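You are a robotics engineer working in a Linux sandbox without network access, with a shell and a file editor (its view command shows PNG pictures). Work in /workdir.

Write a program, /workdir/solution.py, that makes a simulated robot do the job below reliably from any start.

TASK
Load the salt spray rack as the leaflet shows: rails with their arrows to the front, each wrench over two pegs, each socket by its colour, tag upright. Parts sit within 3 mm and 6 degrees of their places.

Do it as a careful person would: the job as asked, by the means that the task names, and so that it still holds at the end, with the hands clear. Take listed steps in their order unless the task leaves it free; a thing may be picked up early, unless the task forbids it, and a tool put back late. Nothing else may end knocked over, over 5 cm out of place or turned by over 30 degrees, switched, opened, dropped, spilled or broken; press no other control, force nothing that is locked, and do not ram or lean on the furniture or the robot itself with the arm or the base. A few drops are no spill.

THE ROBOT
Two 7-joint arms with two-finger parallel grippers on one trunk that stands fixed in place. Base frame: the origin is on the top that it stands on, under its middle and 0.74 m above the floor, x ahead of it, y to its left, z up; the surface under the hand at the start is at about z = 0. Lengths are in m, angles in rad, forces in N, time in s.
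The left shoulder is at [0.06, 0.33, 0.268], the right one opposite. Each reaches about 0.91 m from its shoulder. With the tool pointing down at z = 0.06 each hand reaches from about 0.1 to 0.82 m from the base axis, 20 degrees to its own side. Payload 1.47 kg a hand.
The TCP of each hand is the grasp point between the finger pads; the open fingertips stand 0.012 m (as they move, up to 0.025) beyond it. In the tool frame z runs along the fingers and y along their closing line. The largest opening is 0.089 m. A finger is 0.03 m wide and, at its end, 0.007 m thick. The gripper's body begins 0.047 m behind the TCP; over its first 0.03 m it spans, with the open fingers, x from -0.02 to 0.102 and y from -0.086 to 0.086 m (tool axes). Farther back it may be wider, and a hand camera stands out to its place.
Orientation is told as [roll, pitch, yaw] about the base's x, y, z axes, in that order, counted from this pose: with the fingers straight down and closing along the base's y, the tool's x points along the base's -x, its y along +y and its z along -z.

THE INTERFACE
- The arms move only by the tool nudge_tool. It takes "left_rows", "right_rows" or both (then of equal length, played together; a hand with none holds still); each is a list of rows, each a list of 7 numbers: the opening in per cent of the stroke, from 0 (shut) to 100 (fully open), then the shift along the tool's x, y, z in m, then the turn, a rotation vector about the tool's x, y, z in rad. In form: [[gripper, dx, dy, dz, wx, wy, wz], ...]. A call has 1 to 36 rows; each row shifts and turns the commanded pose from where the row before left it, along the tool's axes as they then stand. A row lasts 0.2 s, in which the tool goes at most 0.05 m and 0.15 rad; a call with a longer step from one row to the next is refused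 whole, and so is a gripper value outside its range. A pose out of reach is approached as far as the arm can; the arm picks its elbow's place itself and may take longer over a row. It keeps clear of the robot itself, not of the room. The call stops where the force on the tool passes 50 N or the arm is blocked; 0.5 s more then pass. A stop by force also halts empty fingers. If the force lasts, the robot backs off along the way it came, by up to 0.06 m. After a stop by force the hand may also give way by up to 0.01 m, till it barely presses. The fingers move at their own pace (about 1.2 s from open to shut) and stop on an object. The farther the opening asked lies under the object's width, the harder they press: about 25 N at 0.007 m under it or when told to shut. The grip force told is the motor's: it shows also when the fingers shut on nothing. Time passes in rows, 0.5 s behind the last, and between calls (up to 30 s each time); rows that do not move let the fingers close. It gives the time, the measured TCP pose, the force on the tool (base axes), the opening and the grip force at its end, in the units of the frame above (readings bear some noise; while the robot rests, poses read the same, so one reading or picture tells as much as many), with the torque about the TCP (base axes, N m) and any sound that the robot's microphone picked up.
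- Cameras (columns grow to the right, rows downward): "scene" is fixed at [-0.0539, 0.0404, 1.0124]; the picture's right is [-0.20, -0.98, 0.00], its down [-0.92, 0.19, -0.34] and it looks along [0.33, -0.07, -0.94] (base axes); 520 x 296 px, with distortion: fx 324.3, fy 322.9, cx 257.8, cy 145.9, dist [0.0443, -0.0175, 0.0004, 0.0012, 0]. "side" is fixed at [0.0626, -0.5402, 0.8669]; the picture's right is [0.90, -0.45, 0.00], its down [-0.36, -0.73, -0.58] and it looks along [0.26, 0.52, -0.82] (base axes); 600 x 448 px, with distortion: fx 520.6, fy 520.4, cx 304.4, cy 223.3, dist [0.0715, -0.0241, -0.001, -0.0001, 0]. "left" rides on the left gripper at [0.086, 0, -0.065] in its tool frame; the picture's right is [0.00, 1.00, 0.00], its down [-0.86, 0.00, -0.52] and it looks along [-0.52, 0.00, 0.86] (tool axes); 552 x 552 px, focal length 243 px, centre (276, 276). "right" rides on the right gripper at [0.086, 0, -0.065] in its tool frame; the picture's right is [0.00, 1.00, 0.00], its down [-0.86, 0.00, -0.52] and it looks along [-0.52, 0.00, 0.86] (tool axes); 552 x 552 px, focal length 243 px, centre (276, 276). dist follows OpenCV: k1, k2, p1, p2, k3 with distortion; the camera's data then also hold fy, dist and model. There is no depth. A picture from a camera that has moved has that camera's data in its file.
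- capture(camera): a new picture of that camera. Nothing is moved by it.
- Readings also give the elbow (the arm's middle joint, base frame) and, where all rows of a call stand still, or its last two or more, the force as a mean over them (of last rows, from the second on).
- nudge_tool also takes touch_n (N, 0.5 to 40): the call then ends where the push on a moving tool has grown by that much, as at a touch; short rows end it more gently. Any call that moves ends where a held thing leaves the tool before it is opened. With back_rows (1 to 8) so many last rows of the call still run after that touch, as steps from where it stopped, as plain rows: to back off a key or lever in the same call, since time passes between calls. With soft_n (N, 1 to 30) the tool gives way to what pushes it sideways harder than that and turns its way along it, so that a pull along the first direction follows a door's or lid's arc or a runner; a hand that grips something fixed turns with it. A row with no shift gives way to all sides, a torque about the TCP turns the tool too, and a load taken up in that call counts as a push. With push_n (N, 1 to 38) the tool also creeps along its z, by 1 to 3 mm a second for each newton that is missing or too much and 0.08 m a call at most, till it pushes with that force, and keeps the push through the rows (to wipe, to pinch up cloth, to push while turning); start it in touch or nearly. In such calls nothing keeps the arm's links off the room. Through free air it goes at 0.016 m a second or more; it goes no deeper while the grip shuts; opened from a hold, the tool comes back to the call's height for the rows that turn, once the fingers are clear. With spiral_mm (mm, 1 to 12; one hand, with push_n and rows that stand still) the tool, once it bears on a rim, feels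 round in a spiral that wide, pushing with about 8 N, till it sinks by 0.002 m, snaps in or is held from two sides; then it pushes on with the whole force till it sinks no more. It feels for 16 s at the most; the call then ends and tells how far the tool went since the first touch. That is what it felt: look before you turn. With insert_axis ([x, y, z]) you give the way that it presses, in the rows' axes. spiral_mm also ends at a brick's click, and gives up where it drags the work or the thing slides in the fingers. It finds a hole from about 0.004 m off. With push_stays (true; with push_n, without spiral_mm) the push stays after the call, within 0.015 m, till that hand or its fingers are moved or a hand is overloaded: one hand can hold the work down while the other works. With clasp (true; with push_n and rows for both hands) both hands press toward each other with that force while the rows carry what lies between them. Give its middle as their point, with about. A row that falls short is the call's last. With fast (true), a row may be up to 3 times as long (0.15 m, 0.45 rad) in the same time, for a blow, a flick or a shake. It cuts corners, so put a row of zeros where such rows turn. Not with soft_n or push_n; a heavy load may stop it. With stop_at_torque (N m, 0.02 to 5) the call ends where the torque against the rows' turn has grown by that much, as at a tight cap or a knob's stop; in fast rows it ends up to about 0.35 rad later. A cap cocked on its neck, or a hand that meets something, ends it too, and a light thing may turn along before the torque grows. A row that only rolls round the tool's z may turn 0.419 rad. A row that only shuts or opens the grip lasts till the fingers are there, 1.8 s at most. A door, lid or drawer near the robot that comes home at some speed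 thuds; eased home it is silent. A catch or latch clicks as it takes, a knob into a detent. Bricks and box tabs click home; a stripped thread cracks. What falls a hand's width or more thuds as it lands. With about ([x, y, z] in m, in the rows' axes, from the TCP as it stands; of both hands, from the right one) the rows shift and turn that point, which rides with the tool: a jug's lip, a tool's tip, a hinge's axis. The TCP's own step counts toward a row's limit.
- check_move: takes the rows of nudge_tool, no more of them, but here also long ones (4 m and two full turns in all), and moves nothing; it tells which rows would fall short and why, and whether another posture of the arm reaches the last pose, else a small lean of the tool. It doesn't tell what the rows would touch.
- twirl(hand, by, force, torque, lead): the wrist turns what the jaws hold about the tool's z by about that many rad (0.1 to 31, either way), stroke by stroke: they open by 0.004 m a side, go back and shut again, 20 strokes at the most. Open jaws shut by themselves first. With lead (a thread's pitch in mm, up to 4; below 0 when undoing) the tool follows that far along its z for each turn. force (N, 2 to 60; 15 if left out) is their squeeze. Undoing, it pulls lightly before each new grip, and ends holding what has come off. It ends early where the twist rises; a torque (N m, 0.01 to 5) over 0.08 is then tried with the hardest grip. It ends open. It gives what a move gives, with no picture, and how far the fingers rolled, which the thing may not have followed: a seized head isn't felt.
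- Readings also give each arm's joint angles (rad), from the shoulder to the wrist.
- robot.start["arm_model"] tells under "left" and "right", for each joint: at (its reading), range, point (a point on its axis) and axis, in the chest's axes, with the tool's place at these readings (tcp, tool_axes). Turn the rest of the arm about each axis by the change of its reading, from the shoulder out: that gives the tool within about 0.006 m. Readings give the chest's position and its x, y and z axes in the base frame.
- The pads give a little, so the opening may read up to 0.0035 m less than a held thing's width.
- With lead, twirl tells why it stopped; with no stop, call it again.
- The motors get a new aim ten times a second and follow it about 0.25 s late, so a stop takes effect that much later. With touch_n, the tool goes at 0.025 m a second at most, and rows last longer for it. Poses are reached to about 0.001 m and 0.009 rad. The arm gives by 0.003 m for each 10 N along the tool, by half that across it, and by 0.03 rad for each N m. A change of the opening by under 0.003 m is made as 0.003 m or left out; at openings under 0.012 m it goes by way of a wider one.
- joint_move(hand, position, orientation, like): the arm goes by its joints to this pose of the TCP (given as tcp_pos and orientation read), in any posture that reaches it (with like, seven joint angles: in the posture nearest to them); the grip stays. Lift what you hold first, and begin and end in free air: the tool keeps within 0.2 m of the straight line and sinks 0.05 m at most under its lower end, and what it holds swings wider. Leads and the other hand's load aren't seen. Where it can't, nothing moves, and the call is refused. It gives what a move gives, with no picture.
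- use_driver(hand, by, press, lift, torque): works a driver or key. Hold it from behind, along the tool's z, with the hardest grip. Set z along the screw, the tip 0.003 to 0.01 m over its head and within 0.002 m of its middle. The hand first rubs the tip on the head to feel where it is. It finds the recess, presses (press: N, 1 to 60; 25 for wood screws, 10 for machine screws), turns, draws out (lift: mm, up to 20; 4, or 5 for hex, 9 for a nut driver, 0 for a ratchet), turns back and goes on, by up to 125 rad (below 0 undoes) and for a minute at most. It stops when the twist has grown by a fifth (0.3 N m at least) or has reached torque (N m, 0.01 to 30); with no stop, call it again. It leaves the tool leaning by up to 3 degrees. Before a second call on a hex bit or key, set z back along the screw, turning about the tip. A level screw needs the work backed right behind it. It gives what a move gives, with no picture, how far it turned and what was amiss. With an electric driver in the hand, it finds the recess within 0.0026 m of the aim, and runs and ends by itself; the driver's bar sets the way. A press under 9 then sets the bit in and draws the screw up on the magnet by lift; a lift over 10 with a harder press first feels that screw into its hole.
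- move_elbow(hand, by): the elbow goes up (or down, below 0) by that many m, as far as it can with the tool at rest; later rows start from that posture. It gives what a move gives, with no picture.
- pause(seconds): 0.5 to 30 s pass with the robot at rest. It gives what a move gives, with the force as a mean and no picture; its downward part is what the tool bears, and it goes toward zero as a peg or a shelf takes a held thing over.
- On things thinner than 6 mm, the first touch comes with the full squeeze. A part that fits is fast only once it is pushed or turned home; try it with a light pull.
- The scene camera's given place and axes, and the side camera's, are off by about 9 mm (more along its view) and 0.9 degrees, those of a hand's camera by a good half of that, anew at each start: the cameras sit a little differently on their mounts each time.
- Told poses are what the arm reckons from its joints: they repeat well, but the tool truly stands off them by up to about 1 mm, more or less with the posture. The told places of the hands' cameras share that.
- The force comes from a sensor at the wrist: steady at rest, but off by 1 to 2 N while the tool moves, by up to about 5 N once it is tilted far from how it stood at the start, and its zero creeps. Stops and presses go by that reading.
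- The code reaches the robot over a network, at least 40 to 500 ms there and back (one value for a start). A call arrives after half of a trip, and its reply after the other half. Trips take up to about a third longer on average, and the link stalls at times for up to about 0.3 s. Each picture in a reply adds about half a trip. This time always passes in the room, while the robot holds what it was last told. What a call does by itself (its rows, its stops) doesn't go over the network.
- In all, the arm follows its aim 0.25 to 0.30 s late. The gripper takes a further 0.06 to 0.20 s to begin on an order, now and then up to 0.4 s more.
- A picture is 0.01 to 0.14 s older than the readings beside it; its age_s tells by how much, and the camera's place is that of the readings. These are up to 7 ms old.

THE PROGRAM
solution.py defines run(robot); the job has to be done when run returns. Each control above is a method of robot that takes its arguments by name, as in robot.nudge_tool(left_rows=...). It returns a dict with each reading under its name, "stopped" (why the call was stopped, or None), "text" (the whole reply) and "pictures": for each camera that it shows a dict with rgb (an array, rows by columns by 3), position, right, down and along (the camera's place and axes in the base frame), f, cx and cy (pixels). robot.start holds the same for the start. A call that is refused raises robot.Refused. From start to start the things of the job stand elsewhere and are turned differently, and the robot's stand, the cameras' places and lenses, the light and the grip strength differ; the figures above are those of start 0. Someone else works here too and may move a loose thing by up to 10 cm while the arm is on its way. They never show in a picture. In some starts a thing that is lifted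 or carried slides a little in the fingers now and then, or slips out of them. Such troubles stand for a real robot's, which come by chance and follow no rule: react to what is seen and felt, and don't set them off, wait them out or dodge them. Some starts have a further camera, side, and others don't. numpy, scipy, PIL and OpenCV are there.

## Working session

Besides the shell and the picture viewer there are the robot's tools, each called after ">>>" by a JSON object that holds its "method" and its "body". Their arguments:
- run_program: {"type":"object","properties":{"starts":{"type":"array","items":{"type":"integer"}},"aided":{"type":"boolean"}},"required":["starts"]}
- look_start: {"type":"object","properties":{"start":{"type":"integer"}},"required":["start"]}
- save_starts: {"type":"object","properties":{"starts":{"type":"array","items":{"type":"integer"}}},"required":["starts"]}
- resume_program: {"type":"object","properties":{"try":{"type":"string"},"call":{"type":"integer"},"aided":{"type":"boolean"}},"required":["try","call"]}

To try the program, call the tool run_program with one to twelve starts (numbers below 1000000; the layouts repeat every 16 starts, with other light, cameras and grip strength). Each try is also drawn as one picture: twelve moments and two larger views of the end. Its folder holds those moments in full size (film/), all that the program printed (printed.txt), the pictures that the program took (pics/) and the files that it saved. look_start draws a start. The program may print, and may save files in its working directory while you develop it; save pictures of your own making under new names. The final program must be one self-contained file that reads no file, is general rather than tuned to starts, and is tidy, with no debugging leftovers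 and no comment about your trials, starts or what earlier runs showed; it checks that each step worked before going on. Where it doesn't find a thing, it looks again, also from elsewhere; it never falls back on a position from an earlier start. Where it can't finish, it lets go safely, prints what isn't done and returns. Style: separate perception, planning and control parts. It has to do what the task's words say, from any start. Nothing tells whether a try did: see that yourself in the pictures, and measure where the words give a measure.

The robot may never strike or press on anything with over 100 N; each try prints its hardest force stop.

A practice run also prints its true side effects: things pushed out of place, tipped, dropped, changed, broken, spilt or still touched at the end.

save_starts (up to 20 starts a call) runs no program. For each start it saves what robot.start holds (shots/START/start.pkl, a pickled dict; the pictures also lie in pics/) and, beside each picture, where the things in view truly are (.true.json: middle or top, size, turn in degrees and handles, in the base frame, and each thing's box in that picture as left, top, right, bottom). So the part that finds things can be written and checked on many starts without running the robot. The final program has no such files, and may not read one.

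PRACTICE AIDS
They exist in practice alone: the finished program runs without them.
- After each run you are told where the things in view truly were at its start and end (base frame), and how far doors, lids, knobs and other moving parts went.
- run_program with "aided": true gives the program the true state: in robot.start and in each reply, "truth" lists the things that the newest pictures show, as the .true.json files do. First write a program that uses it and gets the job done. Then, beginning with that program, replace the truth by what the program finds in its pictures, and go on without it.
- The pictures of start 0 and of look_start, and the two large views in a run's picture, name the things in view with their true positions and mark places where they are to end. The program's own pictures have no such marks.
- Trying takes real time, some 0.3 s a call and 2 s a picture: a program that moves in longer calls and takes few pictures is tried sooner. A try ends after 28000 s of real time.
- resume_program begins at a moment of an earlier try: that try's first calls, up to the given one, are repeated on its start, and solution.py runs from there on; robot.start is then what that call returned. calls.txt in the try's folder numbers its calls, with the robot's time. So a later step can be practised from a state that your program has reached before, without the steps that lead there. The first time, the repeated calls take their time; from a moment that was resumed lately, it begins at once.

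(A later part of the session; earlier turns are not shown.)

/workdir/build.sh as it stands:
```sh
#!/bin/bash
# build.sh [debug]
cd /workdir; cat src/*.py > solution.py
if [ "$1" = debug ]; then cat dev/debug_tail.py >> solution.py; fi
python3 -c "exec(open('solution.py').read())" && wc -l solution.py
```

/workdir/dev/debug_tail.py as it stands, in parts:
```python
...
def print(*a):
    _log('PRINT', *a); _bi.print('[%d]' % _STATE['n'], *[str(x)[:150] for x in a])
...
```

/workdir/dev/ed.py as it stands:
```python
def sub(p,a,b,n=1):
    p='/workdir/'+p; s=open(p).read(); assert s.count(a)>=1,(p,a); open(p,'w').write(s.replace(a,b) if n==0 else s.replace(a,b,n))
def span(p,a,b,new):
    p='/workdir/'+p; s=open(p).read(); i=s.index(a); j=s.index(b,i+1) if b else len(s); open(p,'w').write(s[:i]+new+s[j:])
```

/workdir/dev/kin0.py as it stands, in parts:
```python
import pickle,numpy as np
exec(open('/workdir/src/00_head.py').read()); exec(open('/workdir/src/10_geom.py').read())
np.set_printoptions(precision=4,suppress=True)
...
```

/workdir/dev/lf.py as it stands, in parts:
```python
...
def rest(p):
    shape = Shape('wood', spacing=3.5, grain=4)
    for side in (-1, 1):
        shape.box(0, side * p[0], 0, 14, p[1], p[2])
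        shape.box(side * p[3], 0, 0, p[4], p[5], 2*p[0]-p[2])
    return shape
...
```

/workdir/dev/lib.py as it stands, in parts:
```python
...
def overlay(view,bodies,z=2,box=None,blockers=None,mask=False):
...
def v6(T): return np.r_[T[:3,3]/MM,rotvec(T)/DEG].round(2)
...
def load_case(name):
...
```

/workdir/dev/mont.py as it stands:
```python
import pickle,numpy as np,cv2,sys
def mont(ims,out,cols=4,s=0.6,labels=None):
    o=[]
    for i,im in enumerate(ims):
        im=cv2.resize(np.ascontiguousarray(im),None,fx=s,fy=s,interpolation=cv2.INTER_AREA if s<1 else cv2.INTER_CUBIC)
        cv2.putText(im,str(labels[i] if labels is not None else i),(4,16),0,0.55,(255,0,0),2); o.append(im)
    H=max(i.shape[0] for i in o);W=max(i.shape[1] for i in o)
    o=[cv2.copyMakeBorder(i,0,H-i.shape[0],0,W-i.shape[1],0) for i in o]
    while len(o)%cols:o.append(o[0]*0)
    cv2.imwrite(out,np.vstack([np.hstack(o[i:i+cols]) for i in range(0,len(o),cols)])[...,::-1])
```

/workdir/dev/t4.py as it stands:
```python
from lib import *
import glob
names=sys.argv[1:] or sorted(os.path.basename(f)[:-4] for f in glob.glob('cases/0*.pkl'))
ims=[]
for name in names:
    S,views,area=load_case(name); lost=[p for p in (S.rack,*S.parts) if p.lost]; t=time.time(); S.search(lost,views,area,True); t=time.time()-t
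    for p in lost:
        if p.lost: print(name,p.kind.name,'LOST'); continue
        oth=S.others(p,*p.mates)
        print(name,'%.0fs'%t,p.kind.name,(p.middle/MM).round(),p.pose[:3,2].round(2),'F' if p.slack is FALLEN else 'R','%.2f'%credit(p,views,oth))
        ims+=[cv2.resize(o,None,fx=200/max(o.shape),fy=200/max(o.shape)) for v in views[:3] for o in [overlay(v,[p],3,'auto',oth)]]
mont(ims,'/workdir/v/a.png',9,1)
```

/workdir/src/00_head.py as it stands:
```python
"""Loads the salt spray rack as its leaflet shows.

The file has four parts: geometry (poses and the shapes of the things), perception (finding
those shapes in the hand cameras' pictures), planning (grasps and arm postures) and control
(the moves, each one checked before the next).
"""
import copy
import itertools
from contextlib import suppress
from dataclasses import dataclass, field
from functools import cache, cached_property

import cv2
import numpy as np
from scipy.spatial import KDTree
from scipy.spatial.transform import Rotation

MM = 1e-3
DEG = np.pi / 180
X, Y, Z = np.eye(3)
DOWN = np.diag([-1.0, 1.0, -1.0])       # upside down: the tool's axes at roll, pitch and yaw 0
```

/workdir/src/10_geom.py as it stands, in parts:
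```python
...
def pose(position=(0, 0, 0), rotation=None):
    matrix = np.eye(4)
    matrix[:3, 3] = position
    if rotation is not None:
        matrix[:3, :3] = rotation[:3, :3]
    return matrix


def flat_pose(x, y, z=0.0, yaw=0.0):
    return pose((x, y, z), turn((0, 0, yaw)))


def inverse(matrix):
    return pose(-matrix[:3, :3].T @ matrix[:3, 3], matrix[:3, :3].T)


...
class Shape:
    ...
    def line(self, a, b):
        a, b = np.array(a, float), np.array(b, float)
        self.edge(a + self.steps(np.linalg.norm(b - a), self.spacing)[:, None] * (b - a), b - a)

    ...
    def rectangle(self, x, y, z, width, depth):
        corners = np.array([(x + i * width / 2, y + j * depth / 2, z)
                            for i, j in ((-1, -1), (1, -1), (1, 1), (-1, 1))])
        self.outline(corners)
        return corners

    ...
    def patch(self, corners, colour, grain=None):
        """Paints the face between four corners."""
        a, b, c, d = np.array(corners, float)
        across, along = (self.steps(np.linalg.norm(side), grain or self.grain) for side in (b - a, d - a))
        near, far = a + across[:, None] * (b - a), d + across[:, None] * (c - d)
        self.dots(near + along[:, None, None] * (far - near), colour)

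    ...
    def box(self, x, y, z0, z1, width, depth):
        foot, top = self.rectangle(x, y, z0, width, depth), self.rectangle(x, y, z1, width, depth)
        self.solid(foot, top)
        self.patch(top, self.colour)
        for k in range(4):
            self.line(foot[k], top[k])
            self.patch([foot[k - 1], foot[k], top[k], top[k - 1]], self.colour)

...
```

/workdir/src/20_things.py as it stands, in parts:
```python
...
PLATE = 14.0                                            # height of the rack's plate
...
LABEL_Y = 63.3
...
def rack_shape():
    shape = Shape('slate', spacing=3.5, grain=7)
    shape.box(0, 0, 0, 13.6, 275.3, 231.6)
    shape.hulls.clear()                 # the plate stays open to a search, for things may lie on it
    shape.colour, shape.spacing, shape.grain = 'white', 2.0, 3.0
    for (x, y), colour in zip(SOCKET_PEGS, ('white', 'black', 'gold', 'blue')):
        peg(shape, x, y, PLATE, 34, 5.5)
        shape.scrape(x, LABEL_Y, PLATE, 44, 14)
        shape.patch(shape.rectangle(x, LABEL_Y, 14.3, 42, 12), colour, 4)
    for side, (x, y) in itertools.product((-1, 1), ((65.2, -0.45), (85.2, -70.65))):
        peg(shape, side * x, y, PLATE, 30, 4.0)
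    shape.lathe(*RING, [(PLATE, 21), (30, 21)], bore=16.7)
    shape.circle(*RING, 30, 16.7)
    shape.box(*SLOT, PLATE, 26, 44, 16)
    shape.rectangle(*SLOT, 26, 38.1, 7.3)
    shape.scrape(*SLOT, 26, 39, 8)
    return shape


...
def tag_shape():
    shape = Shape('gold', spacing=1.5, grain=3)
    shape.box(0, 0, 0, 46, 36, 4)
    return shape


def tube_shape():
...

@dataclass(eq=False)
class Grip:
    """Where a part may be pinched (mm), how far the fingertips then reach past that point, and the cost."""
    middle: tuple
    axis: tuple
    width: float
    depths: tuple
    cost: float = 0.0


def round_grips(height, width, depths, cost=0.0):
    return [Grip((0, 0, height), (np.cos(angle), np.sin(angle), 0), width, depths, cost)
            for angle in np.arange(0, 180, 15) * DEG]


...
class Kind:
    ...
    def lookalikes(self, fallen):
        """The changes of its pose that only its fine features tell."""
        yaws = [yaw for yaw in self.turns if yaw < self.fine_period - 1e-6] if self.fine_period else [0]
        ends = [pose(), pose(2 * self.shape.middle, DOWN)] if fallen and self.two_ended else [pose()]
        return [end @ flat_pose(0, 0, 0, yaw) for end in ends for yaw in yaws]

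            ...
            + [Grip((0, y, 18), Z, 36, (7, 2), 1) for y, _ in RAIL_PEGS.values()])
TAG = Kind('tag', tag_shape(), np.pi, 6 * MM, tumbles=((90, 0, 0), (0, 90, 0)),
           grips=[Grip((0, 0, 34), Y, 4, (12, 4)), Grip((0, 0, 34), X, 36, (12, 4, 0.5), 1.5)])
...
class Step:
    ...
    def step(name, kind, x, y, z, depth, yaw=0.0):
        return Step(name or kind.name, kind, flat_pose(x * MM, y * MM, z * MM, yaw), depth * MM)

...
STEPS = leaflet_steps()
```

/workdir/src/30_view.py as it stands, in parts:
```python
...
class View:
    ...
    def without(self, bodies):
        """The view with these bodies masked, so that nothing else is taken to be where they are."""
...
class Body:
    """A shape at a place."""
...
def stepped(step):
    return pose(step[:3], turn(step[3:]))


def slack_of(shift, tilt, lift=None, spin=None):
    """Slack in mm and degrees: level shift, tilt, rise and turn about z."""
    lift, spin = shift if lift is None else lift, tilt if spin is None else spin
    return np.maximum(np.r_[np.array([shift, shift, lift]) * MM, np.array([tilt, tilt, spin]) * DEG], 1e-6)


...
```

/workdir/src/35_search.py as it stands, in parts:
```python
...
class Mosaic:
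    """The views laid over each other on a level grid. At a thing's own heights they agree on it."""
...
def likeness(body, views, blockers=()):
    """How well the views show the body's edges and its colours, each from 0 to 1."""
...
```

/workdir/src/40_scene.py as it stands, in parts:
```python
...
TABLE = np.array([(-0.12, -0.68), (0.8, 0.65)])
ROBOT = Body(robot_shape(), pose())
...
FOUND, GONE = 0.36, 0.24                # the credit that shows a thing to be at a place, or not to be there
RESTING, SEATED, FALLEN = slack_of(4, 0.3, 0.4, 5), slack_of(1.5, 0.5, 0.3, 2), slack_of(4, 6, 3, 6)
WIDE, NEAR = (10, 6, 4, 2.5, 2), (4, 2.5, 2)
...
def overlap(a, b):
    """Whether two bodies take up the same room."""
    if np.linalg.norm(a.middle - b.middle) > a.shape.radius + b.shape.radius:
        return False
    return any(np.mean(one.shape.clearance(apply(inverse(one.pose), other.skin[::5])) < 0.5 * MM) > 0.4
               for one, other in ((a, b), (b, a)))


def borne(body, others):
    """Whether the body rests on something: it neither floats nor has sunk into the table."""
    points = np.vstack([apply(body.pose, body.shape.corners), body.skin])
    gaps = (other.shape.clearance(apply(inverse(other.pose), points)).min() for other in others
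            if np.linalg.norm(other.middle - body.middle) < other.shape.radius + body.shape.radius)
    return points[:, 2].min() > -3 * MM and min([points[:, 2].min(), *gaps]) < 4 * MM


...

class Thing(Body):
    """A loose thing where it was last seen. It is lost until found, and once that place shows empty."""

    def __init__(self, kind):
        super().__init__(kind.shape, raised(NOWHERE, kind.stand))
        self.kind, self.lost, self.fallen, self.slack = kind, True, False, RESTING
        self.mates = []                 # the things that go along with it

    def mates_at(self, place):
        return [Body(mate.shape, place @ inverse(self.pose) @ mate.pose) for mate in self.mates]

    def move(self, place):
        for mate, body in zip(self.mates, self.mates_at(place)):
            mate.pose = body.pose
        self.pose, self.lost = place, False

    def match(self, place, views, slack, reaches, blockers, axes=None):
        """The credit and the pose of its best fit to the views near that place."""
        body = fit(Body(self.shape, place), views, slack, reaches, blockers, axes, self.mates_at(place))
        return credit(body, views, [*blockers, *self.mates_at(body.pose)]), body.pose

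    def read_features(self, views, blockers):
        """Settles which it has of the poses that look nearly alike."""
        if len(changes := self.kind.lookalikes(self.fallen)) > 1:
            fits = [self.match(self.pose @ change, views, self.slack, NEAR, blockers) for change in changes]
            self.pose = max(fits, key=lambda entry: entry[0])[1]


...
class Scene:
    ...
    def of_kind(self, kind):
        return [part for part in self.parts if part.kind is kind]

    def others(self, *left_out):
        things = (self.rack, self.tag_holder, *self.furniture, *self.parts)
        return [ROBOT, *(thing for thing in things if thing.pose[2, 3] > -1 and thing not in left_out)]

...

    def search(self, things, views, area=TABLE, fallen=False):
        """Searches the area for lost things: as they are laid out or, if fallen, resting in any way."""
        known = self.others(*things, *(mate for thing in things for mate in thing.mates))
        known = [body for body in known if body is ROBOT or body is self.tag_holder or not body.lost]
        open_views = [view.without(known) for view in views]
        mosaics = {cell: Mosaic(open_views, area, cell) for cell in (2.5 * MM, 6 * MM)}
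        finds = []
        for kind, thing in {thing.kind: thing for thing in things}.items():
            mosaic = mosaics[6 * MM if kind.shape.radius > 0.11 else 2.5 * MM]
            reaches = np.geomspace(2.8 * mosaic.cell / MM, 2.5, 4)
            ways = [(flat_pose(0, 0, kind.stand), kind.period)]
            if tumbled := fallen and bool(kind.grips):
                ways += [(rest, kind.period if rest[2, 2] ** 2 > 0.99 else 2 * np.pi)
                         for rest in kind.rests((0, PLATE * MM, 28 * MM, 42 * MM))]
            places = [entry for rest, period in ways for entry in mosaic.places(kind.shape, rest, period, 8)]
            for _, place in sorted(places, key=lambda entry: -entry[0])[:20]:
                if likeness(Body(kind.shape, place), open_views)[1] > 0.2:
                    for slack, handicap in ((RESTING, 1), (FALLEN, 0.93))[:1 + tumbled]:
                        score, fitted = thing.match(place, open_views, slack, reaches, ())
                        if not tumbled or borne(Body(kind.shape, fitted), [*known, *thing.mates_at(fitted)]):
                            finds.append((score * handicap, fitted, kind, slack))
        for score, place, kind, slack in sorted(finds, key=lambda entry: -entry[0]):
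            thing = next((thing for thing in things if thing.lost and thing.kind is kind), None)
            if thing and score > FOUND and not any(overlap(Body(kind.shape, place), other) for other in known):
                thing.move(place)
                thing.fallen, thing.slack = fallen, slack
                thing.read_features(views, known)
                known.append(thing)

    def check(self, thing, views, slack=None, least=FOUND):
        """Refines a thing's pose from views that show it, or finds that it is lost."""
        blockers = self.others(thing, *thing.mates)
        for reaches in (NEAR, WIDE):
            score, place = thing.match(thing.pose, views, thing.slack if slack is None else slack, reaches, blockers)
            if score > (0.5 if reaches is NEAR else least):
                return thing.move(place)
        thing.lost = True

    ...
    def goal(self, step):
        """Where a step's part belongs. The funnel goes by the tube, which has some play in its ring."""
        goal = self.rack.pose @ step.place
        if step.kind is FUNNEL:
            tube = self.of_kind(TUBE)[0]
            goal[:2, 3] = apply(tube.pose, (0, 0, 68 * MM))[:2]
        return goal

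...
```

View /workdir/v/a.png

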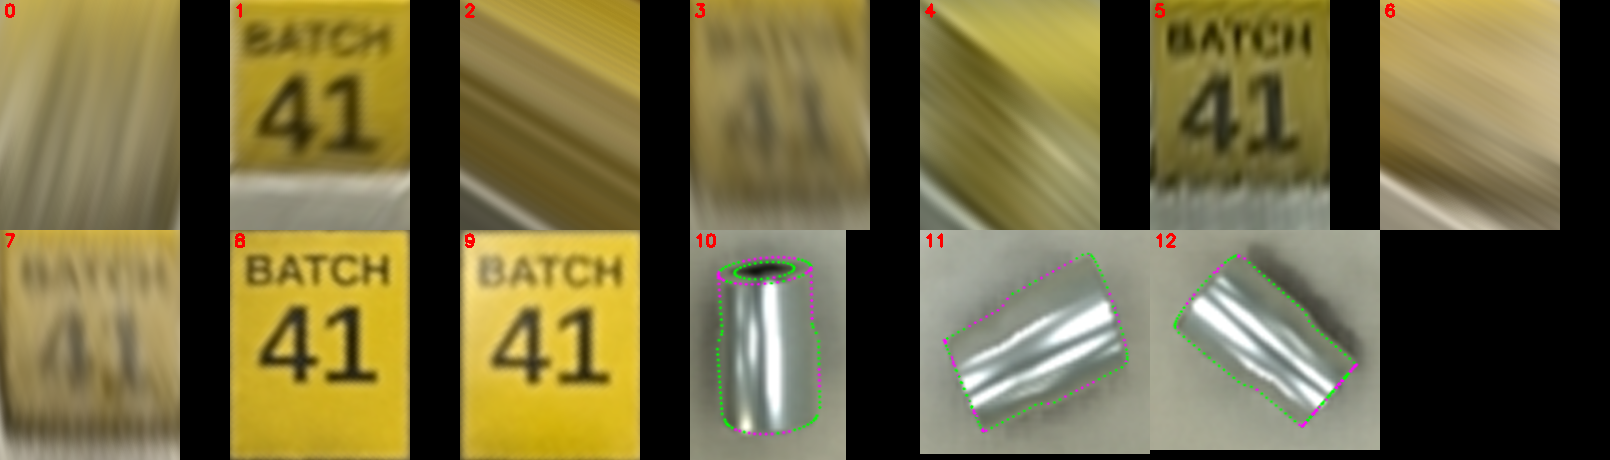

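```bash
cd /workdir/dev; cat > t5.py <<'EOF'
from lib import *
ims=[]
for c in ('012_start21_315','012_start21_352'):
    S,views,area=load_case(c); tag=S.of_kind(TAG)[0]; tag.mates=[]; g=S.goal(STEPS[10]); s,p=tag.match(g,views,slack_of(2,3,3,3),WIDE,S.others(tag)); print(s,v6(inverse(g)@p),[v6(inverse(g)@v.pose)[:3] for v in views])
    ims+=[cv2.resize(o,None,fx=300/max(o.shape),fy=300/max(o.shape)) for v in views for o in [overlay(v,[Body(tag.shape,p)],4,'auto',S.others(tag))]]
mont(ims,'/workdir/v/a.png',6,1)
EOF
OMP_NUM_THREADS=1 python3 t5.py
```

```text
0.6757984354362837 [-4.75 -1.24 -3.72 -1.79 14.11 -0.76] [array([-41.31,   7.02, 248.98]), array([ 20.17, -54.31, 247.18]), array([ 59.94,  24.46, 246.85])]
0.6189465373167764 [-4.81 -1.8  -4.41 -3.18 11.65 -0.77] [array([ 37.94,  23.72, 247.26]), array([ -3.06, -54.22, 247.41]), array([-63.91,  12.12, 247.13])]
```

View /workdir/v/a.png

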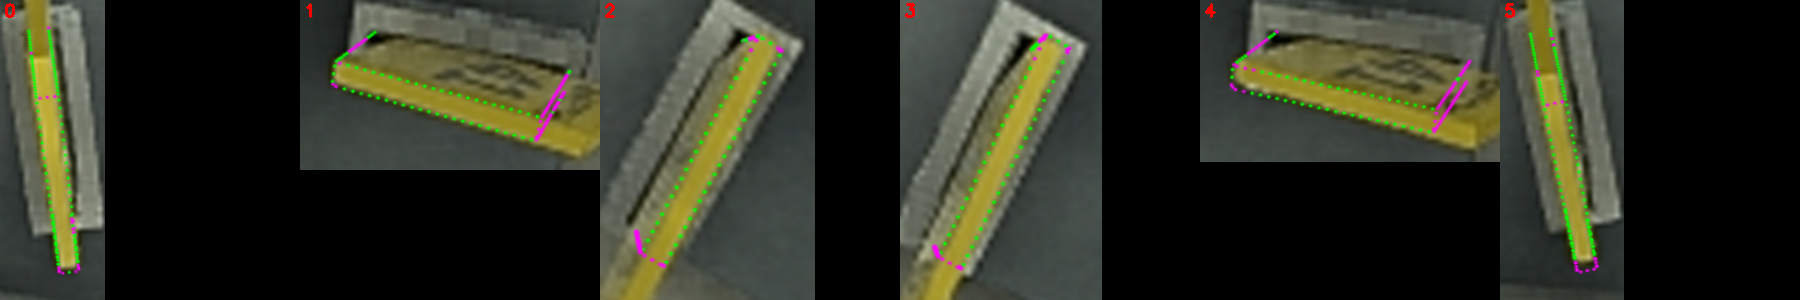

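```bash
cd /workdir/dev; python3 - <<'EOF'
from ed import *
sub('src/20_things.py',"""        shape.patch(shape.rectangle(x, LABEL_Y, 14.3, 42, 12), colour, 4)
""","""        label = shape.rectangle(x, LABEL_Y, 14.3, 42, 12)
        shape.patch(label, colour, 4)
        shape.hulls.append(label * MM)
""")
sub('src/20_things.py',"""    shape.box(0, 0, 0, 46, 36, 4)
""","""    shape.box(0, 0, 0, 46, 36, 4)
    for x, y in itertools.product(np.linspace(-14, 14, 9), (-2, 2)):
        shape.line((x, y, 35.5), (x, y, 40.5))          # the lettering near its top
""")
sub('src/20_things.py',"tumbles=((90, 0, 0), (0, 90, 0)),","tumbles=((90, 0, 0), (0, 90, 0)), two_ended=True,")
span('src/40_scene.py',"    def search(","    def check(",'''    def search(self, things, views, area=TABLE, fallen=False):
        """Searches the area for lost things: as they are laid out or, if fallen, resting in any way."""
        known = self.others(*things, *(mate for thing in things for mate in thing.mates))
        known = [body for body in known if body is ROBOT or body is self.tag_holder or not body.lost]
        open_views = [view.without(known) for view in views]
        mosaics = {cell: Mosaic(open_views, area, cell) for cell in (2.5 * MM, 6 * MM)}
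        finds = []
        for kind, thing in {thing.kind: thing for thing in things}.items():
            mosaic = mosaics[6 * MM if kind.shape.radius > 0.11 else 2.5 * MM]
            if fallen and kind.grips:
                finds += thing.fallen_finds(mosaic, known)
                goals = [self.rack.pose @ step.place for step in STEPS if step.kind is kind]
                finds += [Find(*thing.match(goal, views, SEATED, NEAR, known), kind, RESTING) for goal in goals]
            else:
                finds += thing.finds(mosaic, [(flat_pose(0, 0, kind.stand), kind.period)], [RESTING])
        for find in sorted(finds, key=lambda find: -find.credit):
            thing = next((thing for thing in things if thing.lost and thing.kind is find.kind), None)
            if thing and find.credit > FOUND and not any(overlap(find.body, other) for other in known):
                thing.move(find.pose)
                thing.fallen, thing.slack = fallen, find.slack
                thing.read_features(views, known)
                known.append(thing)

''')
sub('src/40_scene.py',"    def read_features(",'''    def finds(self, mosaic, ways, slacks):
        """Its fits at the most likely places of the mosaic, where it rests in one of the (pose, period) ways."""
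        places = [entry for rest, period in ways for entry in mosaic.places(self.shape, rest, period, 8)]
        places = [place for _, place in sorted(places, key=lambda entry: -entry[0])[:20]
                  if likeness(Body(self.shape, place), mosaic.views)[1] > 0.2]
        reaches = np.geomspace(2.8 * mosaic.cell / MM, 2.5, 4)
        return [Find(*self.match(place, mosaic.views, slack, reaches, ()), self.kind, slack)
                for place, slack in itertools.product(places, slacks)]

    def fallen_finds(self, mosaic, known):
        """The same for any way of resting. The best fits are shaken, in case they have caught on wrong edges."""
        def sound(finds):
            finds = [replace(find, credit=find.credit * (0.9 if find.slack is FALLEN else 1)) for find in finds
                     if borne(find.body, [*known, *self.mates_at(find.pose)])]
            return sorted(finds, key=lambda find: -find.credit)

        def shaken(find, change):
            frame = pose(find.body.middle)
            start = frame @ stepped(chance.normal(0, 0.6 * find.slack)) @ inverse(frame) @ find.pose @ change
            return Find(*self.match(start, mosaic.views, find.slack, NEAR, ()), self.kind, find.slack)

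        kind, chance = self.kind, np.random.default_rng(0)
        rests = [flat_pose(0, 0, kind.stand), *kind.rests(np.array([0, PLATE, 28, 42]) * MM)]
        ways = [(rest, kind.period if rest[2, 2] ** 2 > 0.99 else 2 * np.pi) for rest in rests]
        finds = sound(self.finds(mosaic, ways, [RESTING, FALLEN]))
        changes = list(itertools.islice(itertools.cycle(kind.lookalikes(True)), 16))
        for slack in (RESTING, FALLEN):
            best = [find for find in finds if find.slack is slack and find.credit < 0.7][:2]
            finds += sound(shaken(find, change) for find, change in itertools.product(best, changes))
        return finds

    def read_features(''')
sub('src/40_scene.py',"class Thing(Body):",'''@dataclass
class Find:
    """A place where a thing of that kind may be, and the slack that its way of resting leaves it."""
    credit: float
    pose: np.ndarray
    kind: Kind
    slack: np.ndarray

    @property
    def body(self):
        return Body(self.kind.shape, self.pose)


class Thing(Body):''')
sub('src/40_scene.py',"points[:, 2].min() > -3 * MM","points[:, 2].min() > -2.5 * MM")
sub('src/00_head.py',"import dataclass, field","import dataclass, field, replace")
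sub('src/40_scene.py',"""            best = [find for find in finds if find.slack is slack and find.credit < 0.7][:2]
            finds += sound(shaken(find, change) for find, change in itertools.product(best, changes))
""","""            best = [find for find in finds if find.slack is slack][:2 * all(find.credit < 0.7 for find in finds)]
            finds += sound(shaken(find, change) for find, change in itertools.product(best, changes))
""")
EOF
OMP_NUM_THREADS=1 python3 t4.py & (sed -n 1,30p sc.py); wait
```

```text
from lib import *
NAME={'rail':'peg rail','tag':'batch tag','tube':'collector tube','funnel':'fog funnel','instrument stand':'air pipe'}
def tname(k): return NAME.get(k.name) or k.name.replace(' wrench',' ring wrench').replace(' socket',' test socket')
out={}
for i in map(int,sys.argv[1:]):
    f=SURVEYS[i]; views,cams,T,bp=loadcal(f); t=time.time()
    S=Scene(); S.rack.pose=bp; S.rack.lost=False
    S.search(S.furniture,views); t1=time.time(); S.search(S.parts,views)
    s=''
    for th in S.furniture+S.parts:
        if th.lost: s+=' | LOST '+th.kind.name; continue
        c=th.middle; d=min([np.linalg.norm(c[:2]-t_['centre'][:2]) for t_ in T if t_['name']==tname(th.kind)]+[np.nan])
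        s+=' | %s %.1f %.2f'%(th.kind.name[:2]+th.kind.name.split()[-1][:1],d*1000,credit(th,views,S.others(th)))
    print(i,'%.0f+%.0fs'%(t1-t,time.time()-t1),s,flush=True)
    pickle.dump([th.pose for th in [S.rack,S.tag_holder]+S.furniture+S.parts],open('scene%d.pkl'%i,'wb'))
012_start0_162 4s gold wrench [229.  -5.  41.] [-0.   -0.01  1.  ] R 0.74
012_start0_375 4s tag [349.  -8.  16.] [-0.02  1.   -0.  ] R 0.79
012_start0_69 7s rail [342. 200.  18.] [-0.   -0.01  1.  ] R 0.86
012_start1_207 3s silver socket [138. 143.  19.] [-0.01 -0.01  1.  ] R 0.71
012_start1_224 6s silver socket [164. 185.  12.] [0.96 0.28 0.01] R 0.50
012_start1_233 6s silver socket [168. 178.  13.] [0.94 0.35 0.01] R 0.42
012_start21_252 3s blue socket [457. -36.  13.] [ 0.38 -0.93  0.02] R 0.72
012_start21_315 2s tag [135. -77.  37.] [ 0.   -0.01 -1.  ] R 0.56
012_start21_352 2s tag [131. -76.  37.] [-0.   -0.01 -1.  ] R 0.54
012_start21_384 2s tag [134. -76.  37.] [ 0.01 -0.01 -1.  ] R 0.54
012_start3_118 3s gold wrench [ 307. -336.   19.] [ 0.06 -0.27  0.96] F 0.65
```

```bash
cd /workdir; ./build.sh debug; cd dev; export OMP_NUM_THREADS=1; timeout 570 python3 sc.py 0 1 2 3 4 5 6 7 > o1.txt 2>&1 & timeout 570 python3 sc.py 8 9 10 11 12 13 14 > o2.txt 2>&1; wait; cat o1.txt o2.txt | sed 's/ | /|/g'
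```

```text
1803 solution.py
0 11+22s |lel 1.3 0.56|ins 0.8 0.73|fuh 0.3 0.82|wrr 1.3 0.72|rar 0.5 0.72|rar 0.6 0.69|blw 1.1 0.69|gow 0.7 0.68|blw 0.6 0.69|siw 0.8 0.64|sis 0.4 0.61|bls 0.5 0.66|gos 0.4 0.72|bls 0.4 0.71|tat 0.6 0.56|tut 0.6 0.62|fuf 0.7 0.69
1 9+30s |lel 1.3 0.60|ins 1.1 0.66|fuh 0.7 0.86|wrr 1.1 0.73|rar 1.0 0.80|rar 0.9 0.75|blw 0.6 0.69|gow 0.7 0.67|blw 1.2 0.66|siw 1.0 0.68|sis 0.8 0.57|bls 0.4 0.70|gos 1.0 0.72|bls 0.6 0.71|tat 1.1 0.59|tut 0.7 0.76|fuf 0.9 0.74
2 13+37s |lel 2.1 0.59|ins 0.5 0.67|fuh 0.1 0.82|wrr 1.2 0.68|rar 0.5 0.75|rar 0.4 0.73|blw 1.1 0.68|gow 1.4 0.66|blw 1.1 0.66|siw 1.3 0.59|sis 0.5 0.63|bls 0.7 0.69|gos 0.5 0.72|bls 0.2 0.69|tat 0.9 0.57|tut 0.7 0.66|fuf 0.7 0.68
3 14+34s |lel 2.4 0.57|ins 0.8 0.69|fuh 1.2 0.82|wrr 0.4 0.72|rar 0.8 0.75|rar 1.3 0.75|blw 1.2 0.66|gow 1.0 0.65|blw 1.1 0.62|siw 1.1 0.59|sis 0.5 0.54|bls 1.0 0.63|gos 0.9 0.69|bls 0.7 0.66|tat 1.2 0.64|tut 0.6 0.65|fuf 1.2 0.67
4 13+29s |lel 1.3 0.56|ins 0.9 0.73|fuh 0.4 0.85|wrr 0.4 0.74|rar 0.8 0.75|rar 0.8 0.74|blw 0.4 0.72|gow 1.1 0.67|blw 0.7 0.66|siw 1.4 0.66|sis 0.3 0.64|bls 1.0 0.68|gos 0.7 0.70|bls 0.6 0.72|tat 0.7 0.62|tut 0.6 0.70|fuf 0.9 0.74
5 13+32s |lel nan 0.63|ins 0.8 0.73|fuh 0.4 0.89|wrr 0.2 0.78|rar 0.2 0.81|rar 0.3 0.80|blw 0.7 0.75|gow 0.3 0.74|blw 0.1 0.76|siw 0.3 0.70|sis 0.4 0.67|bls 0.8 0.78|gos 0.4 0.77|bls 0.4 0.76|tat 0.7 0.65|tut 0.2 0.77|fuf 0.4 0.79
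6 12+30s |lel 2.0 0.67|ins 0.7 0.70|fuh nan 0.87|wrr 0.6 0.73|rar 1.1 0.79|rar 0.8 0.78|blw 1.1 0.72|gow 0.9 0.72|blw 0.6 0.71|siw 0.9 0.67|sis 0.7 0.71|bls 1.1 0.76|gos 1.1 0.80|bls 0.8 0.79|tat 0.8 0.65|tut 0.5 0.75|fuf 0.3 0.81
7 7+28s |lel 1.2 0.60|ins 0.5 0.72|fuh 0.9 0.81|wrr 0.2 0.68|rar 0.9 0.69|rar 1.3 0.62|blw 0.4 0.64|gow 0.6 0.69|blw 0.4 0.62|siw 0.4 0.63|sis 0.6 0.58|bls 1.1 0.61|gos 0.9 0.67|bls 0.8 0.69|tat 0.4 0.55|tut 2.0 0.64|fuf 1.4 0.67
8 9+23s |lel 1.9 0.58|ins 1.3 0.73|fuh 1.6 0.83|wrr 0.8 0.67|rar 1.5 0.72|rar 1.9 0.70|blw 1.0 0.63|gow 1.9 0.64|blw 1.1 0.64|siw 1.1 0.60|sis 0.9 0.62|bls 1.9 0.69|gos 1.4 0.73|bls 1.7 0.71|tat 2.1 0.66|tut 1.3 0.64|fuf 1.6 0.74
9 9+27s |lel 1.1 0.58|ins 1.0 0.75|fuh 0.5 0.86|wrr 0.3 0.72|rar 0.9 0.79|rar 0.5 0.79|blw 0.4 0.74|gow 0.7 0.71|blw 1.0 0.73|siw 0.8 0.67|sis 0.0 0.68|bls 0.5 0.75|gos 0.3 0.77|bls 0.5 0.79|tat 0.4 0.63|tut 0.7 0.73|fuf 0.4 0.79
10 13+34s |lel 2.5 0.58|ins 0.6 0.69|fuh 0.5 0.86|wrr 0.7 0.70|rar 0.2 0.75|rar 0.4 0.71|blw 0.2 0.71|gow 0.7 0.68|blw 0.5 0.67|siw 0.7 0.64|sis 1.7 0.62|bls 1.0 0.72|gos 1.0 0.71|bls 0.7 0.74|tat 0.4 0.60|tut 0.8 0.71|fuf 1.5 0.70
11 12+36s |lel 1.6 0.62|ins 0.5 0.72|fuh 0.7 0.80|wrr 0.9 0.70|rar 0.8 0.71|rar 1.0 0.71|blw 0.6 0.71|gow 0.9 0.67|blw 0.4 0.69|siw 0.7 0.63|sis 0.5 0.62|bls 1.0 0.66|gos 1.0 0.72|bls 0.8 0.67|tat 0.8 0.64|tut 0.8 0.63|fuf 0.7 0.71
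12 13+32s |lel 1.3 0.56|ins 1.0 0.62|fuh 0.3 0.84|wrr 1.1 0.67|rar 0.4 0.79|rar 0.9 0.74|blw 1.1 0.66|gow 0.7 0.66|blw 1.1 0.62|siw 1.3 0.56|sis 0.7 0.63|bls 0.7 0.69|gos 0.7 0.72|bls 0.6 0.67|tat 0.1 0.64|tut 0.4 0.72|fuf 0.5 0.71
13 14+33s |lel 0.6 0.68|ins 2.0 0.74|fuh nan 0.80|wrr 0.4 0.75|rar 1.4 0.79|rar 0.8 0.76|blw 1.2 0.73|gow 0.9 0.72|blw 0.9 0.72|siw 0.7 0.65|sis 0.6 0.67|bls 1.1 0.74|gos 0.4 0.75|bls 0.9 0.76|tat 1.2 0.62|tut 1.2 0.74|fuf 0.4 0.80
14 11+31s |lel 3.7 0.53|ins 0.7 0.73|fuh nan 0.86|wrr 1.1 0.74|rar 0.1 0.81|rar 0.3 0.77|blw 0.2 0.74|gow 0.7 0.72|blw 0.3 0.70|siw 0.9 0.65|sis 0.6 0.63|bls 0.3 0.75|gos 0.2 0.75|bls 0.5 0.75|tat 0.1 0.67|tut 0.4 0.76|fuf 1.0 0.72
```

>>> {"method": "run_program", "body": {"starts": [0,2,4,5,6,7]}}

```text
start 0: the program ran to its end; ended at 727 s after 308 calls; force stops 0; side effects: none; picture: runs/013_start0/film.png
truly, at the start (base frame, m): rack base middle [0.229, -0.024, 0.017], turned -179.0 degrees; peg rail middle [0.336, 0.132, 0.018], turned -92.0 degrees; peg rail middle [0.341, 0.196, 0.018], turned -104.0 degrees; silver ring wrench middle [0.339, -0.339, 0.017], turned -2.0 degrees; silver test socket middle [0.055, 0.114, 0.019], turned -63.0 degrees; black ring wrench middle [0.342, -0.259, 0.017], turned -2.0 degrees; black test socket middle [0.227, 0.13, 0.019], turned -79.0 degrees; gold ring wrench middle [0.337, -0.379, 0.017], turned -2.0 degrees; gold test socket middle [0.148, 0.152, 0.019], turned -110.0 degrees; blue ring wrench middle [0.341, -0.299, 0.017], turned -2.0 degrees; blue test socket middle [0.197, 0.223, 0.019], turned -86.0 degrees; collector tube middle [-0.008, 0.149, 0.038], turned 13.0 degrees; fog funnel middle [0.176, 0.334, 0.023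], turned -152.0 degrees; batch tag middle [0.4, 0.287, 0.029], turned -77.0 degrees; immersion heater middle [0.353, -0.5, 0.08], turned -90.0 degrees; wrench rest middle [0.34, -0.319, 0.007], turned -92.0 degrees
truly, at the end (base frame, m): rack base middle [0.229, -0.024, 0.017], turned -179.0 degrees; peg rail middle [0.154, 0.011, 0.032], turned -164.0 degrees; peg rail middle [0.304, 0.013, 0.032], turned 164.0 degrees; silver ring wrench middle [0.229, 0.065, 0.041], turned -179.0 degrees; silver test socket middle [0.342, -0.109, 0.033], turned -59.0 degrees; black ring wrench middle [0.229, 0.029, 0.04], turned -179.0 degrees; black test socket middle [0.294, -0.108, 0.033], turned -59.0 degrees; gold ring wrench middle [0.229, -0.005, 0.04], turned -179.0 degrees; gold test socket middle [0.247, -0.109, 0.033], turned -66.0 degrees; blue ring wrench middle [0.228, -0.04, 0.04], turned -179.0 degrees; blue test socket middle [0.199, -0.109, 0.033], turned -59.0 degrees; collector tube middle [0.132, -0.103, 0.052], turned 26.0 degrees; fog funnel middle [0.133, -0.104, 0.096], turned -167.0 degrees; batch tag middle [0.342, -0.043, 0.037], turned 1.0 degrees; stem thermometer middle [0.237, -0.5, 0.069], turned -90.0 degrees; immersion heater middle [0.353, -0.5, 0.08], turned -90.0 degrees
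[308] The rack is loaded.

start 2: the program ran to its end; ended at 626 s after 321 calls; force stops 0; side effects: none; picture: runs/013_start2/film.png
truly, at the start (base frame, m): rack base middle [0.315, 0.02, 0.017], turned -2.0 degrees; peg rail middle [0.469, 0.186, 0.018], turned -87.0 degrees; peg rail middle [0.452, 0.253, 0.018], turned -93.0 degrees; silver ring wrench middle [0.471, -0.28, 0.017], turned 18.0 degrees; silver test socket middle [0.296, 0.296, 0.019], turned -89.0 degrees; black ring wrench middle [0.446, -0.204, 0.017], turned 18.0 degrees; black test socket middle [0.34, 0.185, 0.019], turned -107.0 degrees; gold ring wrench middle [0.483, -0.318, 0.017], turned 18.0 degrees; gold test socket middle [0.279, 0.191, 0.019], turned -119.0 degrees; blue ring wrench middle [0.459, -0.242, 0.017], turned 18.0 degrees; blue test socket middle [0.344, 0.242, 0.019], turned -104.0 degrees; collector tube middle [0.523, 0.433, 0.038], turned -21.0 degrees; fog funnel middle [0.207, 0.279, 0.023], turned -21.0 degrees; batch tag middle [0.433, 0.341, 0.029], turned -79.0 degrees; wrench rest middle [0.465, -0.261, 0.007], turned -72.0 degrees; stem thermometer middle [0.337, -0.45, 0.069], turned -90.0 degrees
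truly, at the end (base frame, m): rack base middle [0.315, 0.02, 0.017], turned -2.0 degrees; peg rail middle [0.239, -0.012, 0.032], turned -18.0 degrees; peg rail middle [0.388, -0.019, 0.032], turned 14.0 degrees; silver ring wrench middle [0.312, -0.067, 0.041], turned -2.0 degrees; silver test socket middle [0.206, 0.109, 0.033], turned -62.0 degrees; black ring wrench middle [0.313, -0.033, 0.04], turned -2.0 degrees; black test socket middle [0.255, 0.107, 0.033], turned -118.0 degrees; gold ring wrench middle [0.315, 0.002, 0.04], turned -2.0 degrees; gold test socket middle [0.303, 0.105, 0.033], turned -121.0 degrees; blue ring wrench middle [0.316, 0.037, 0.04], turned -3.0 degrees; blue test socket middle [0.351, 0.103, 0.033], turned -122.0 degrees; collector tube middle [0.415, 0.094, 0.052], turned -53.0 degrees; fog funnel middle [0.416, 0.094, 0.096], turned -23.0 degrees; batch tag middle [0.204, 0.045, 0.037], turned -2.0 degrees; stem thermometer middle [0.337, -0.45, 0.069], turned -90.0 degrees; air pipe middle [0.395, -0.45, 0.077], turned -90.0 degrees
[158] Trying again: the silver socket is no longer where it was.
[321] The rack is loaded.

start 4: the program ran to its end; ended at 1468 s after 593 calls; force stops 0; side effects: none; picture: runs/013_start4/film.png
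truly, at the start (base frame, m): rack base middle [0.319, -0.079, 0.017], turned -174.0 degrees; peg rail middle [0.559, 0.055, 0.018], turned -62.0 degrees; peg rail middle [0.449, 0.147, 0.018], turned -102.0 degrees; silver ring wrench middle [0.258, -0.359, 0.017], turned 0.0 degrees; silver test socket middle [0.267, 0.177, 0.019], turned -102.0 degrees; black ring wrench middle [0.259, -0.279, 0.017], turned 0.0 degrees; black test socket middle [0.323, 0.087, 0.019], turned -93.0 degrees; gold ring wrench middle [0.258, -0.399, 0.017], turned 0.0 degrees; gold test socket middle [0.266, 0.098, 0.019], turned -127.0 degrees; blue ring wrench middle [0.259, -0.319, 0.017], turned 0.0 degrees; blue test socket middle [0.322, 0.136, 0.019], turned 3.0 degrees; collector tube middle [0.091, 0.143, 0.038], turned -17.0 degrees; fog funnel middle [0.17, 0.15, 0.023], turned -23.0 degrees; batch tag middle [0.49, 0.23, 0.029], turned -61.0 degrees; stem thermometer middle [0.337, -0.55, 0.069], turned -90.0 degrees; air pipe middle [0.395, -0.55, 0.077], turned -90.0 degrees
truly, at the end (base frame, m): rack base middle [0.319, -0.079, 0.017], turned -174.0 degrees; peg rail middle [0.24, -0.051, 0.032], turned 22.0 degrees; peg rail middle [0.39, -0.036, 0.032], turned 169.0 degrees; silver ring wrench middle [0.31, 0.009, 0.041], turned -174.0 degrees; silver test socket middle [0.439, -0.152, 0.033], turned -114.0 degrees; black ring wrench middle [0.314, -0.025, 0.04], turned -175.0 degrees; black test socket middle [0.391, -0.157, 0.033], turned -123.0 degrees; gold ring wrench middle [0.317, -0.061, 0.04], turned -175.0 degrees; gold test socket middle [0.344, -0.161, 0.033], turned -110.0 degrees; blue ring wrench middle [0.321, -0.095, 0.047], turned -174.0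 degrees; blue test socket middle [0.296, -0.166, 0.033], turned 6.0 degrees; collector tube middle [0.091, 0.143, 0.038], turned -17.0 degrees; fog funnel middle [0.17, 0.15, 0.023], turned -23.0 degrees; batch tag middle [0.487, 0.23, 0.029], turned -62.0 degrees; stem thermometer middle [0.337, -0.55, 0.069], turned -90.0 degrees; air pipe middle [0.395, -0.55, 0.077], turned -90.0 degrees
[102] Trying again: the blue wrench did not go onto its place.
[146] Trying again: the blue wrench did not go onto its place.
[190] Trying again: the blue wrench did not go onto its place.
[404] Trying again: the tag did not go onto its place.
[435] Trying again: the tag was not found.
[461] Trying again: the tag was not found.
[487] Trying again: the tag was not found.
[513] Trying again: the tag was not found.
[539] Trying again: the tag was not found.
[565] Trying again: the tag was not found.
[591] Trying again: the tag was not found.
[593] Not done: tag, tube, funnel

start 5: the program ran to its end; ended at 688 s after 340 calls; force stops 0; side effects: none; picture: runs/013_start5/film.png
truly, at the start (base frame, m): rack base middle [0.246, -0.094, 0.017], turned 1.0 degrees; peg rail middle [0.429, 0.075, 0.018], turned -100.0 degrees; peg rail middle [0.366, 0.142, 0.018], turned -79.0 degrees; silver ring wrench middle [0.345, -0.352, 0.017], turned 4.0 degrees; silver test socket middle [0.231, 0.082, 0.019], turned 5.0 degrees; black ring wrench middle [0.34, -0.272, 0.017], turned 4.0 degrees; black test socket middle [0.433, -0.036, 0.019], turned -108.0 degrees; gold ring wrench middle [0.348, -0.392, 0.017], turned 4.0 degrees; gold test socket middle [0.312, 0.085, 0.019], turned -35.0 degrees; blue ring wrench middle [0.342, -0.312, 0.017], turned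 4.0 degrees; blue test socket middle [0.447, 0.019, 0.019], turned -120.0 degrees; collector tube middle [0.285, 0.263, 0.038], turned 34.0 degrees; fog funnel middle [0.115, 0.153, 0.023], turned -93.0 degrees; batch tag middle [0.546, 0.219, 0.029], turned -116.0 degrees; stem thermometer middle [0.337, -0.55, 0.069], turned -90.0 degrees; wrench rest middle [0.344, -0.332, 0.007], turned -86.0 degrees
truly, at the end (base frame, m): rack base middle [0.247, -0.094, 0.017], turned 1.0 degrees; peg rail middle [0.323, -0.128, 0.032], turned 18.0 degrees; peg rail middle [0.173, -0.131, 0.032], turned -15.0 degrees; silver ring wrench middle [0.25, -0.182, 0.041], turned 1.0 degrees; silver test socket middle [0.133, -0.012, 0.033], turned 2.0 degrees; black ring wrench middle [0.247, -0.147, 0.04], turned 1.0 degrees; black test socket middle [0.181, -0.01, 0.033], turned -121.0 degrees; gold ring wrench middle [0.247, -0.111, 0.04], turned 1.0 degrees; gold test socket middle [0.229, -0.009, 0.033], turned -59.0 degrees; blue ring wrench middle [0.247, -0.076, 0.04], turned 1.0 degrees; blue test socket middle [0.277, -0.008, 0.033], turned -120.0 degrees; collector tube middle [0.343, -0.014, 0.052], turned 35.0 degrees; fog funnel middle [0.344, -0.014, 0.096], turned -91.0 degrees; batch tag middle [0.133, -0.077, 0.037], turned -179.0 degrees; stem thermometer middle [0.337, -0.55, 0.069], turned -90.0 degrees; air pipe middle [0.395, -0.55, 0.077], turned -90.0 degrees
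[38] Trying again: the rail is no longer where it was.
[98] Trying again: the part has slipped out of the right hand.
[340] The rack is loaded.

start 6: the program ran to its end; ended at 719 s after 319 calls; force stops 0; side effects: none; picture: runs/013_start6/film.png
truly, at the start (base frame, m): rack base middle [0.415, 0.002, 0.017], turned -97.0 degrees; peg rail middle [0.483, 0.187, 0.018], turned -88.0 degrees; peg rail middle [0.408, 0.245, 0.018], turned -76.0 degrees; silver ring wrench middle [0.378, -0.284, 0.017], turned -6.0 degrees; silver test socket middle [0.215, 0.203, 0.019], turned -169.0 degrees; black ring wrench middle [0.387, -0.204, 0.017], turned -6.0 degrees; black test socket middle [0.246, 0.089, 0.019], turned -74.0 degrees; gold ring wrench middle [0.374, -0.323, 0.017], turned -6.0 degrees; gold test socket middle [0.282, 0.2, 0.019], turned -88.0 degrees; blue ring wrench middle [0.383, -0.244, 0.017], turned -6.0 degrees; blue test socket middle [0.286, 0.256, 0.019], turned -76.0 degrees; collector tube middle [0.113, 0.016, 0.038], turned -98.0 degrees; fog funnel middle [0.435, 0.335, 0.023], turned 79.0 degrees; batch tag middle [0.52, 0.261, 0.029], turned -67.0 degrees; tag holder middle [0.52, 0.261, 0.009], turned -67.0 degrees; funnel holder middle [0.36, 0.315, 0.012], turned -90.0 degrees
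truly, at the end (base frame, m): rack base middle [0.415, 0.002, 0.017], turned -97.0 degrees; peg rail middle [0.389, 0.082, 0.032], turned -113.0 degrees; peg rail middle [0.371, -0.067, 0.032], turned -81.0 degrees; silver ring wrench middle [0.328, 0.014, 0.041], turned 83.0 degrees; silver test socket middle [0.512, 0.103, 0.033], turned 143.0 degrees; black ring wrench middle [0.363, 0.009, 0.04], turned -97.0 degrees; black test socket middle [0.508, 0.056, 0.033], turned -97.0 degrees; gold ring wrench middle [0.398, 0.006, 0.04], turned 83.0 degrees; gold test socket middle [0.501, 0.009, 0.033], turned -102.0 degrees; blue ring wrench middle [0.432, 0.001, 0.04], turned -97.0 degrees; blue test socket middle [0.495, -0.04, 0.033], turned -96.0 degrees; collector tube middle [0.48, -0.104, 0.052], turned -105.0 degrees; fog funnel middle [0.481, -0.104, 0.096], turned 72.0 degrees; batch tag middle [0.449, 0.113, 0.037], turned -97.0 degrees; stem thermometer middle [0.337, -0.45, 0.069], turned -90.0 degrees; air pipe middle [0.395, -0.45, 0.077], turned -90.0 degrees
[204] Trying again: the gold socket is no longer where it was.
[319] The rack is loaded.

start 7: the program ran to its end; ended at 969 s after 392 calls; force stops 0; side effects: none; picture: runs/013_start7/film.png
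truly, at the start (base frame, m): rack base middle [0.342, 0.012, 0.017], turned 175.0 degrees; peg rail middle [0.459, 0.192, 0.018], turned -86.0 degrees; peg rail middle [0.45, 0.24, 0.018], turned -90.0 degrees; silver ring wrench middle [0.295, -0.264, 0.017], turned -10.0 degrees; silver test socket middle [0.21, 0.197, 0.019], turned 123.0 degrees; black ring wrench middle [0.31, -0.186, 0.017], turned -10.0 degrees; black test socket middle [0.345, 0.196, 0.019], turned -98.0 degrees; gold ring wrench middle [0.288, -0.304, 0.017], turned -10.0 degrees; gold test socket middle [0.274, 0.213, 0.019], turned -60.0 degrees; blue ring wrench middle [0.303, -0.225, 0.017], turned -10.0 degrees; blue test socket middle [0.343, 0.252, 0.019], turned -87.0 degrees; collector tube middle [0.546, 0.416, 0.038], turned 129.0 degrees; fog funnel middle [0.55, 0.31, 0.023], turned -11.0 degrees; batch tag middle [0.463, 0.343, 0.029], turned -91.0 degrees; funnel holder middle [0.36, 0.315, 0.012], turned -90.0 degrees; wrench rest middle [0.299, -0.245, 0.007], turned -100.0 degrees
truly, at the end (base frame, m): rack base middle [0.342, 0.012, 0.017], turned 175.0 degrees; peg rail middle [0.271, 0.054, 0.032], turned -169.0 degrees; peg rail middle [0.421, 0.04, 0.032], turned 159.0 degrees; silver ring wrench middle [0.352, 0.099, 0.041], turned 175.0 degrees; silver test socket middle [0.446, -0.083, 0.033], turned 172.0 degrees; black ring wrench middle [0.347, 0.064, 0.04], turned 175.0 degrees; black test socket middle [0.398, -0.079, 0.033], turned -114.0 degrees; gold ring wrench middle [0.344, 0.03, 0.04], turned 175.0 degrees; gold test socket middle [0.352, -0.074, 0.033], turned -58.0 degrees; blue ring wrench middle [0.342, -0.005, 0.04], turned 175.0 degrees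; blue test socket middle [0.304, -0.07, 0.033], turned -71.0 degrees; collector tube middle [0.238, -0.057, 0.052], turned 95.0 degrees; fog funnel middle [0.238, -0.057, 0.096], turned -47.0 degrees; batch tag middle [0.453, -0.019, 0.037], turned -5.0 degrees; stem thermometer middle [0.337, -0.45, 0.069], turned -90.0 degrees; air pipe middle [0.395, -0.45, 0.077], turned -90.0 degrees
[40] Trying again: the rail is no longer where it was.
[188] Trying again: the rack is no longer where it was.
[222] Trying again: the rack is no longer where it was.
[392] The rack is loaded.
```

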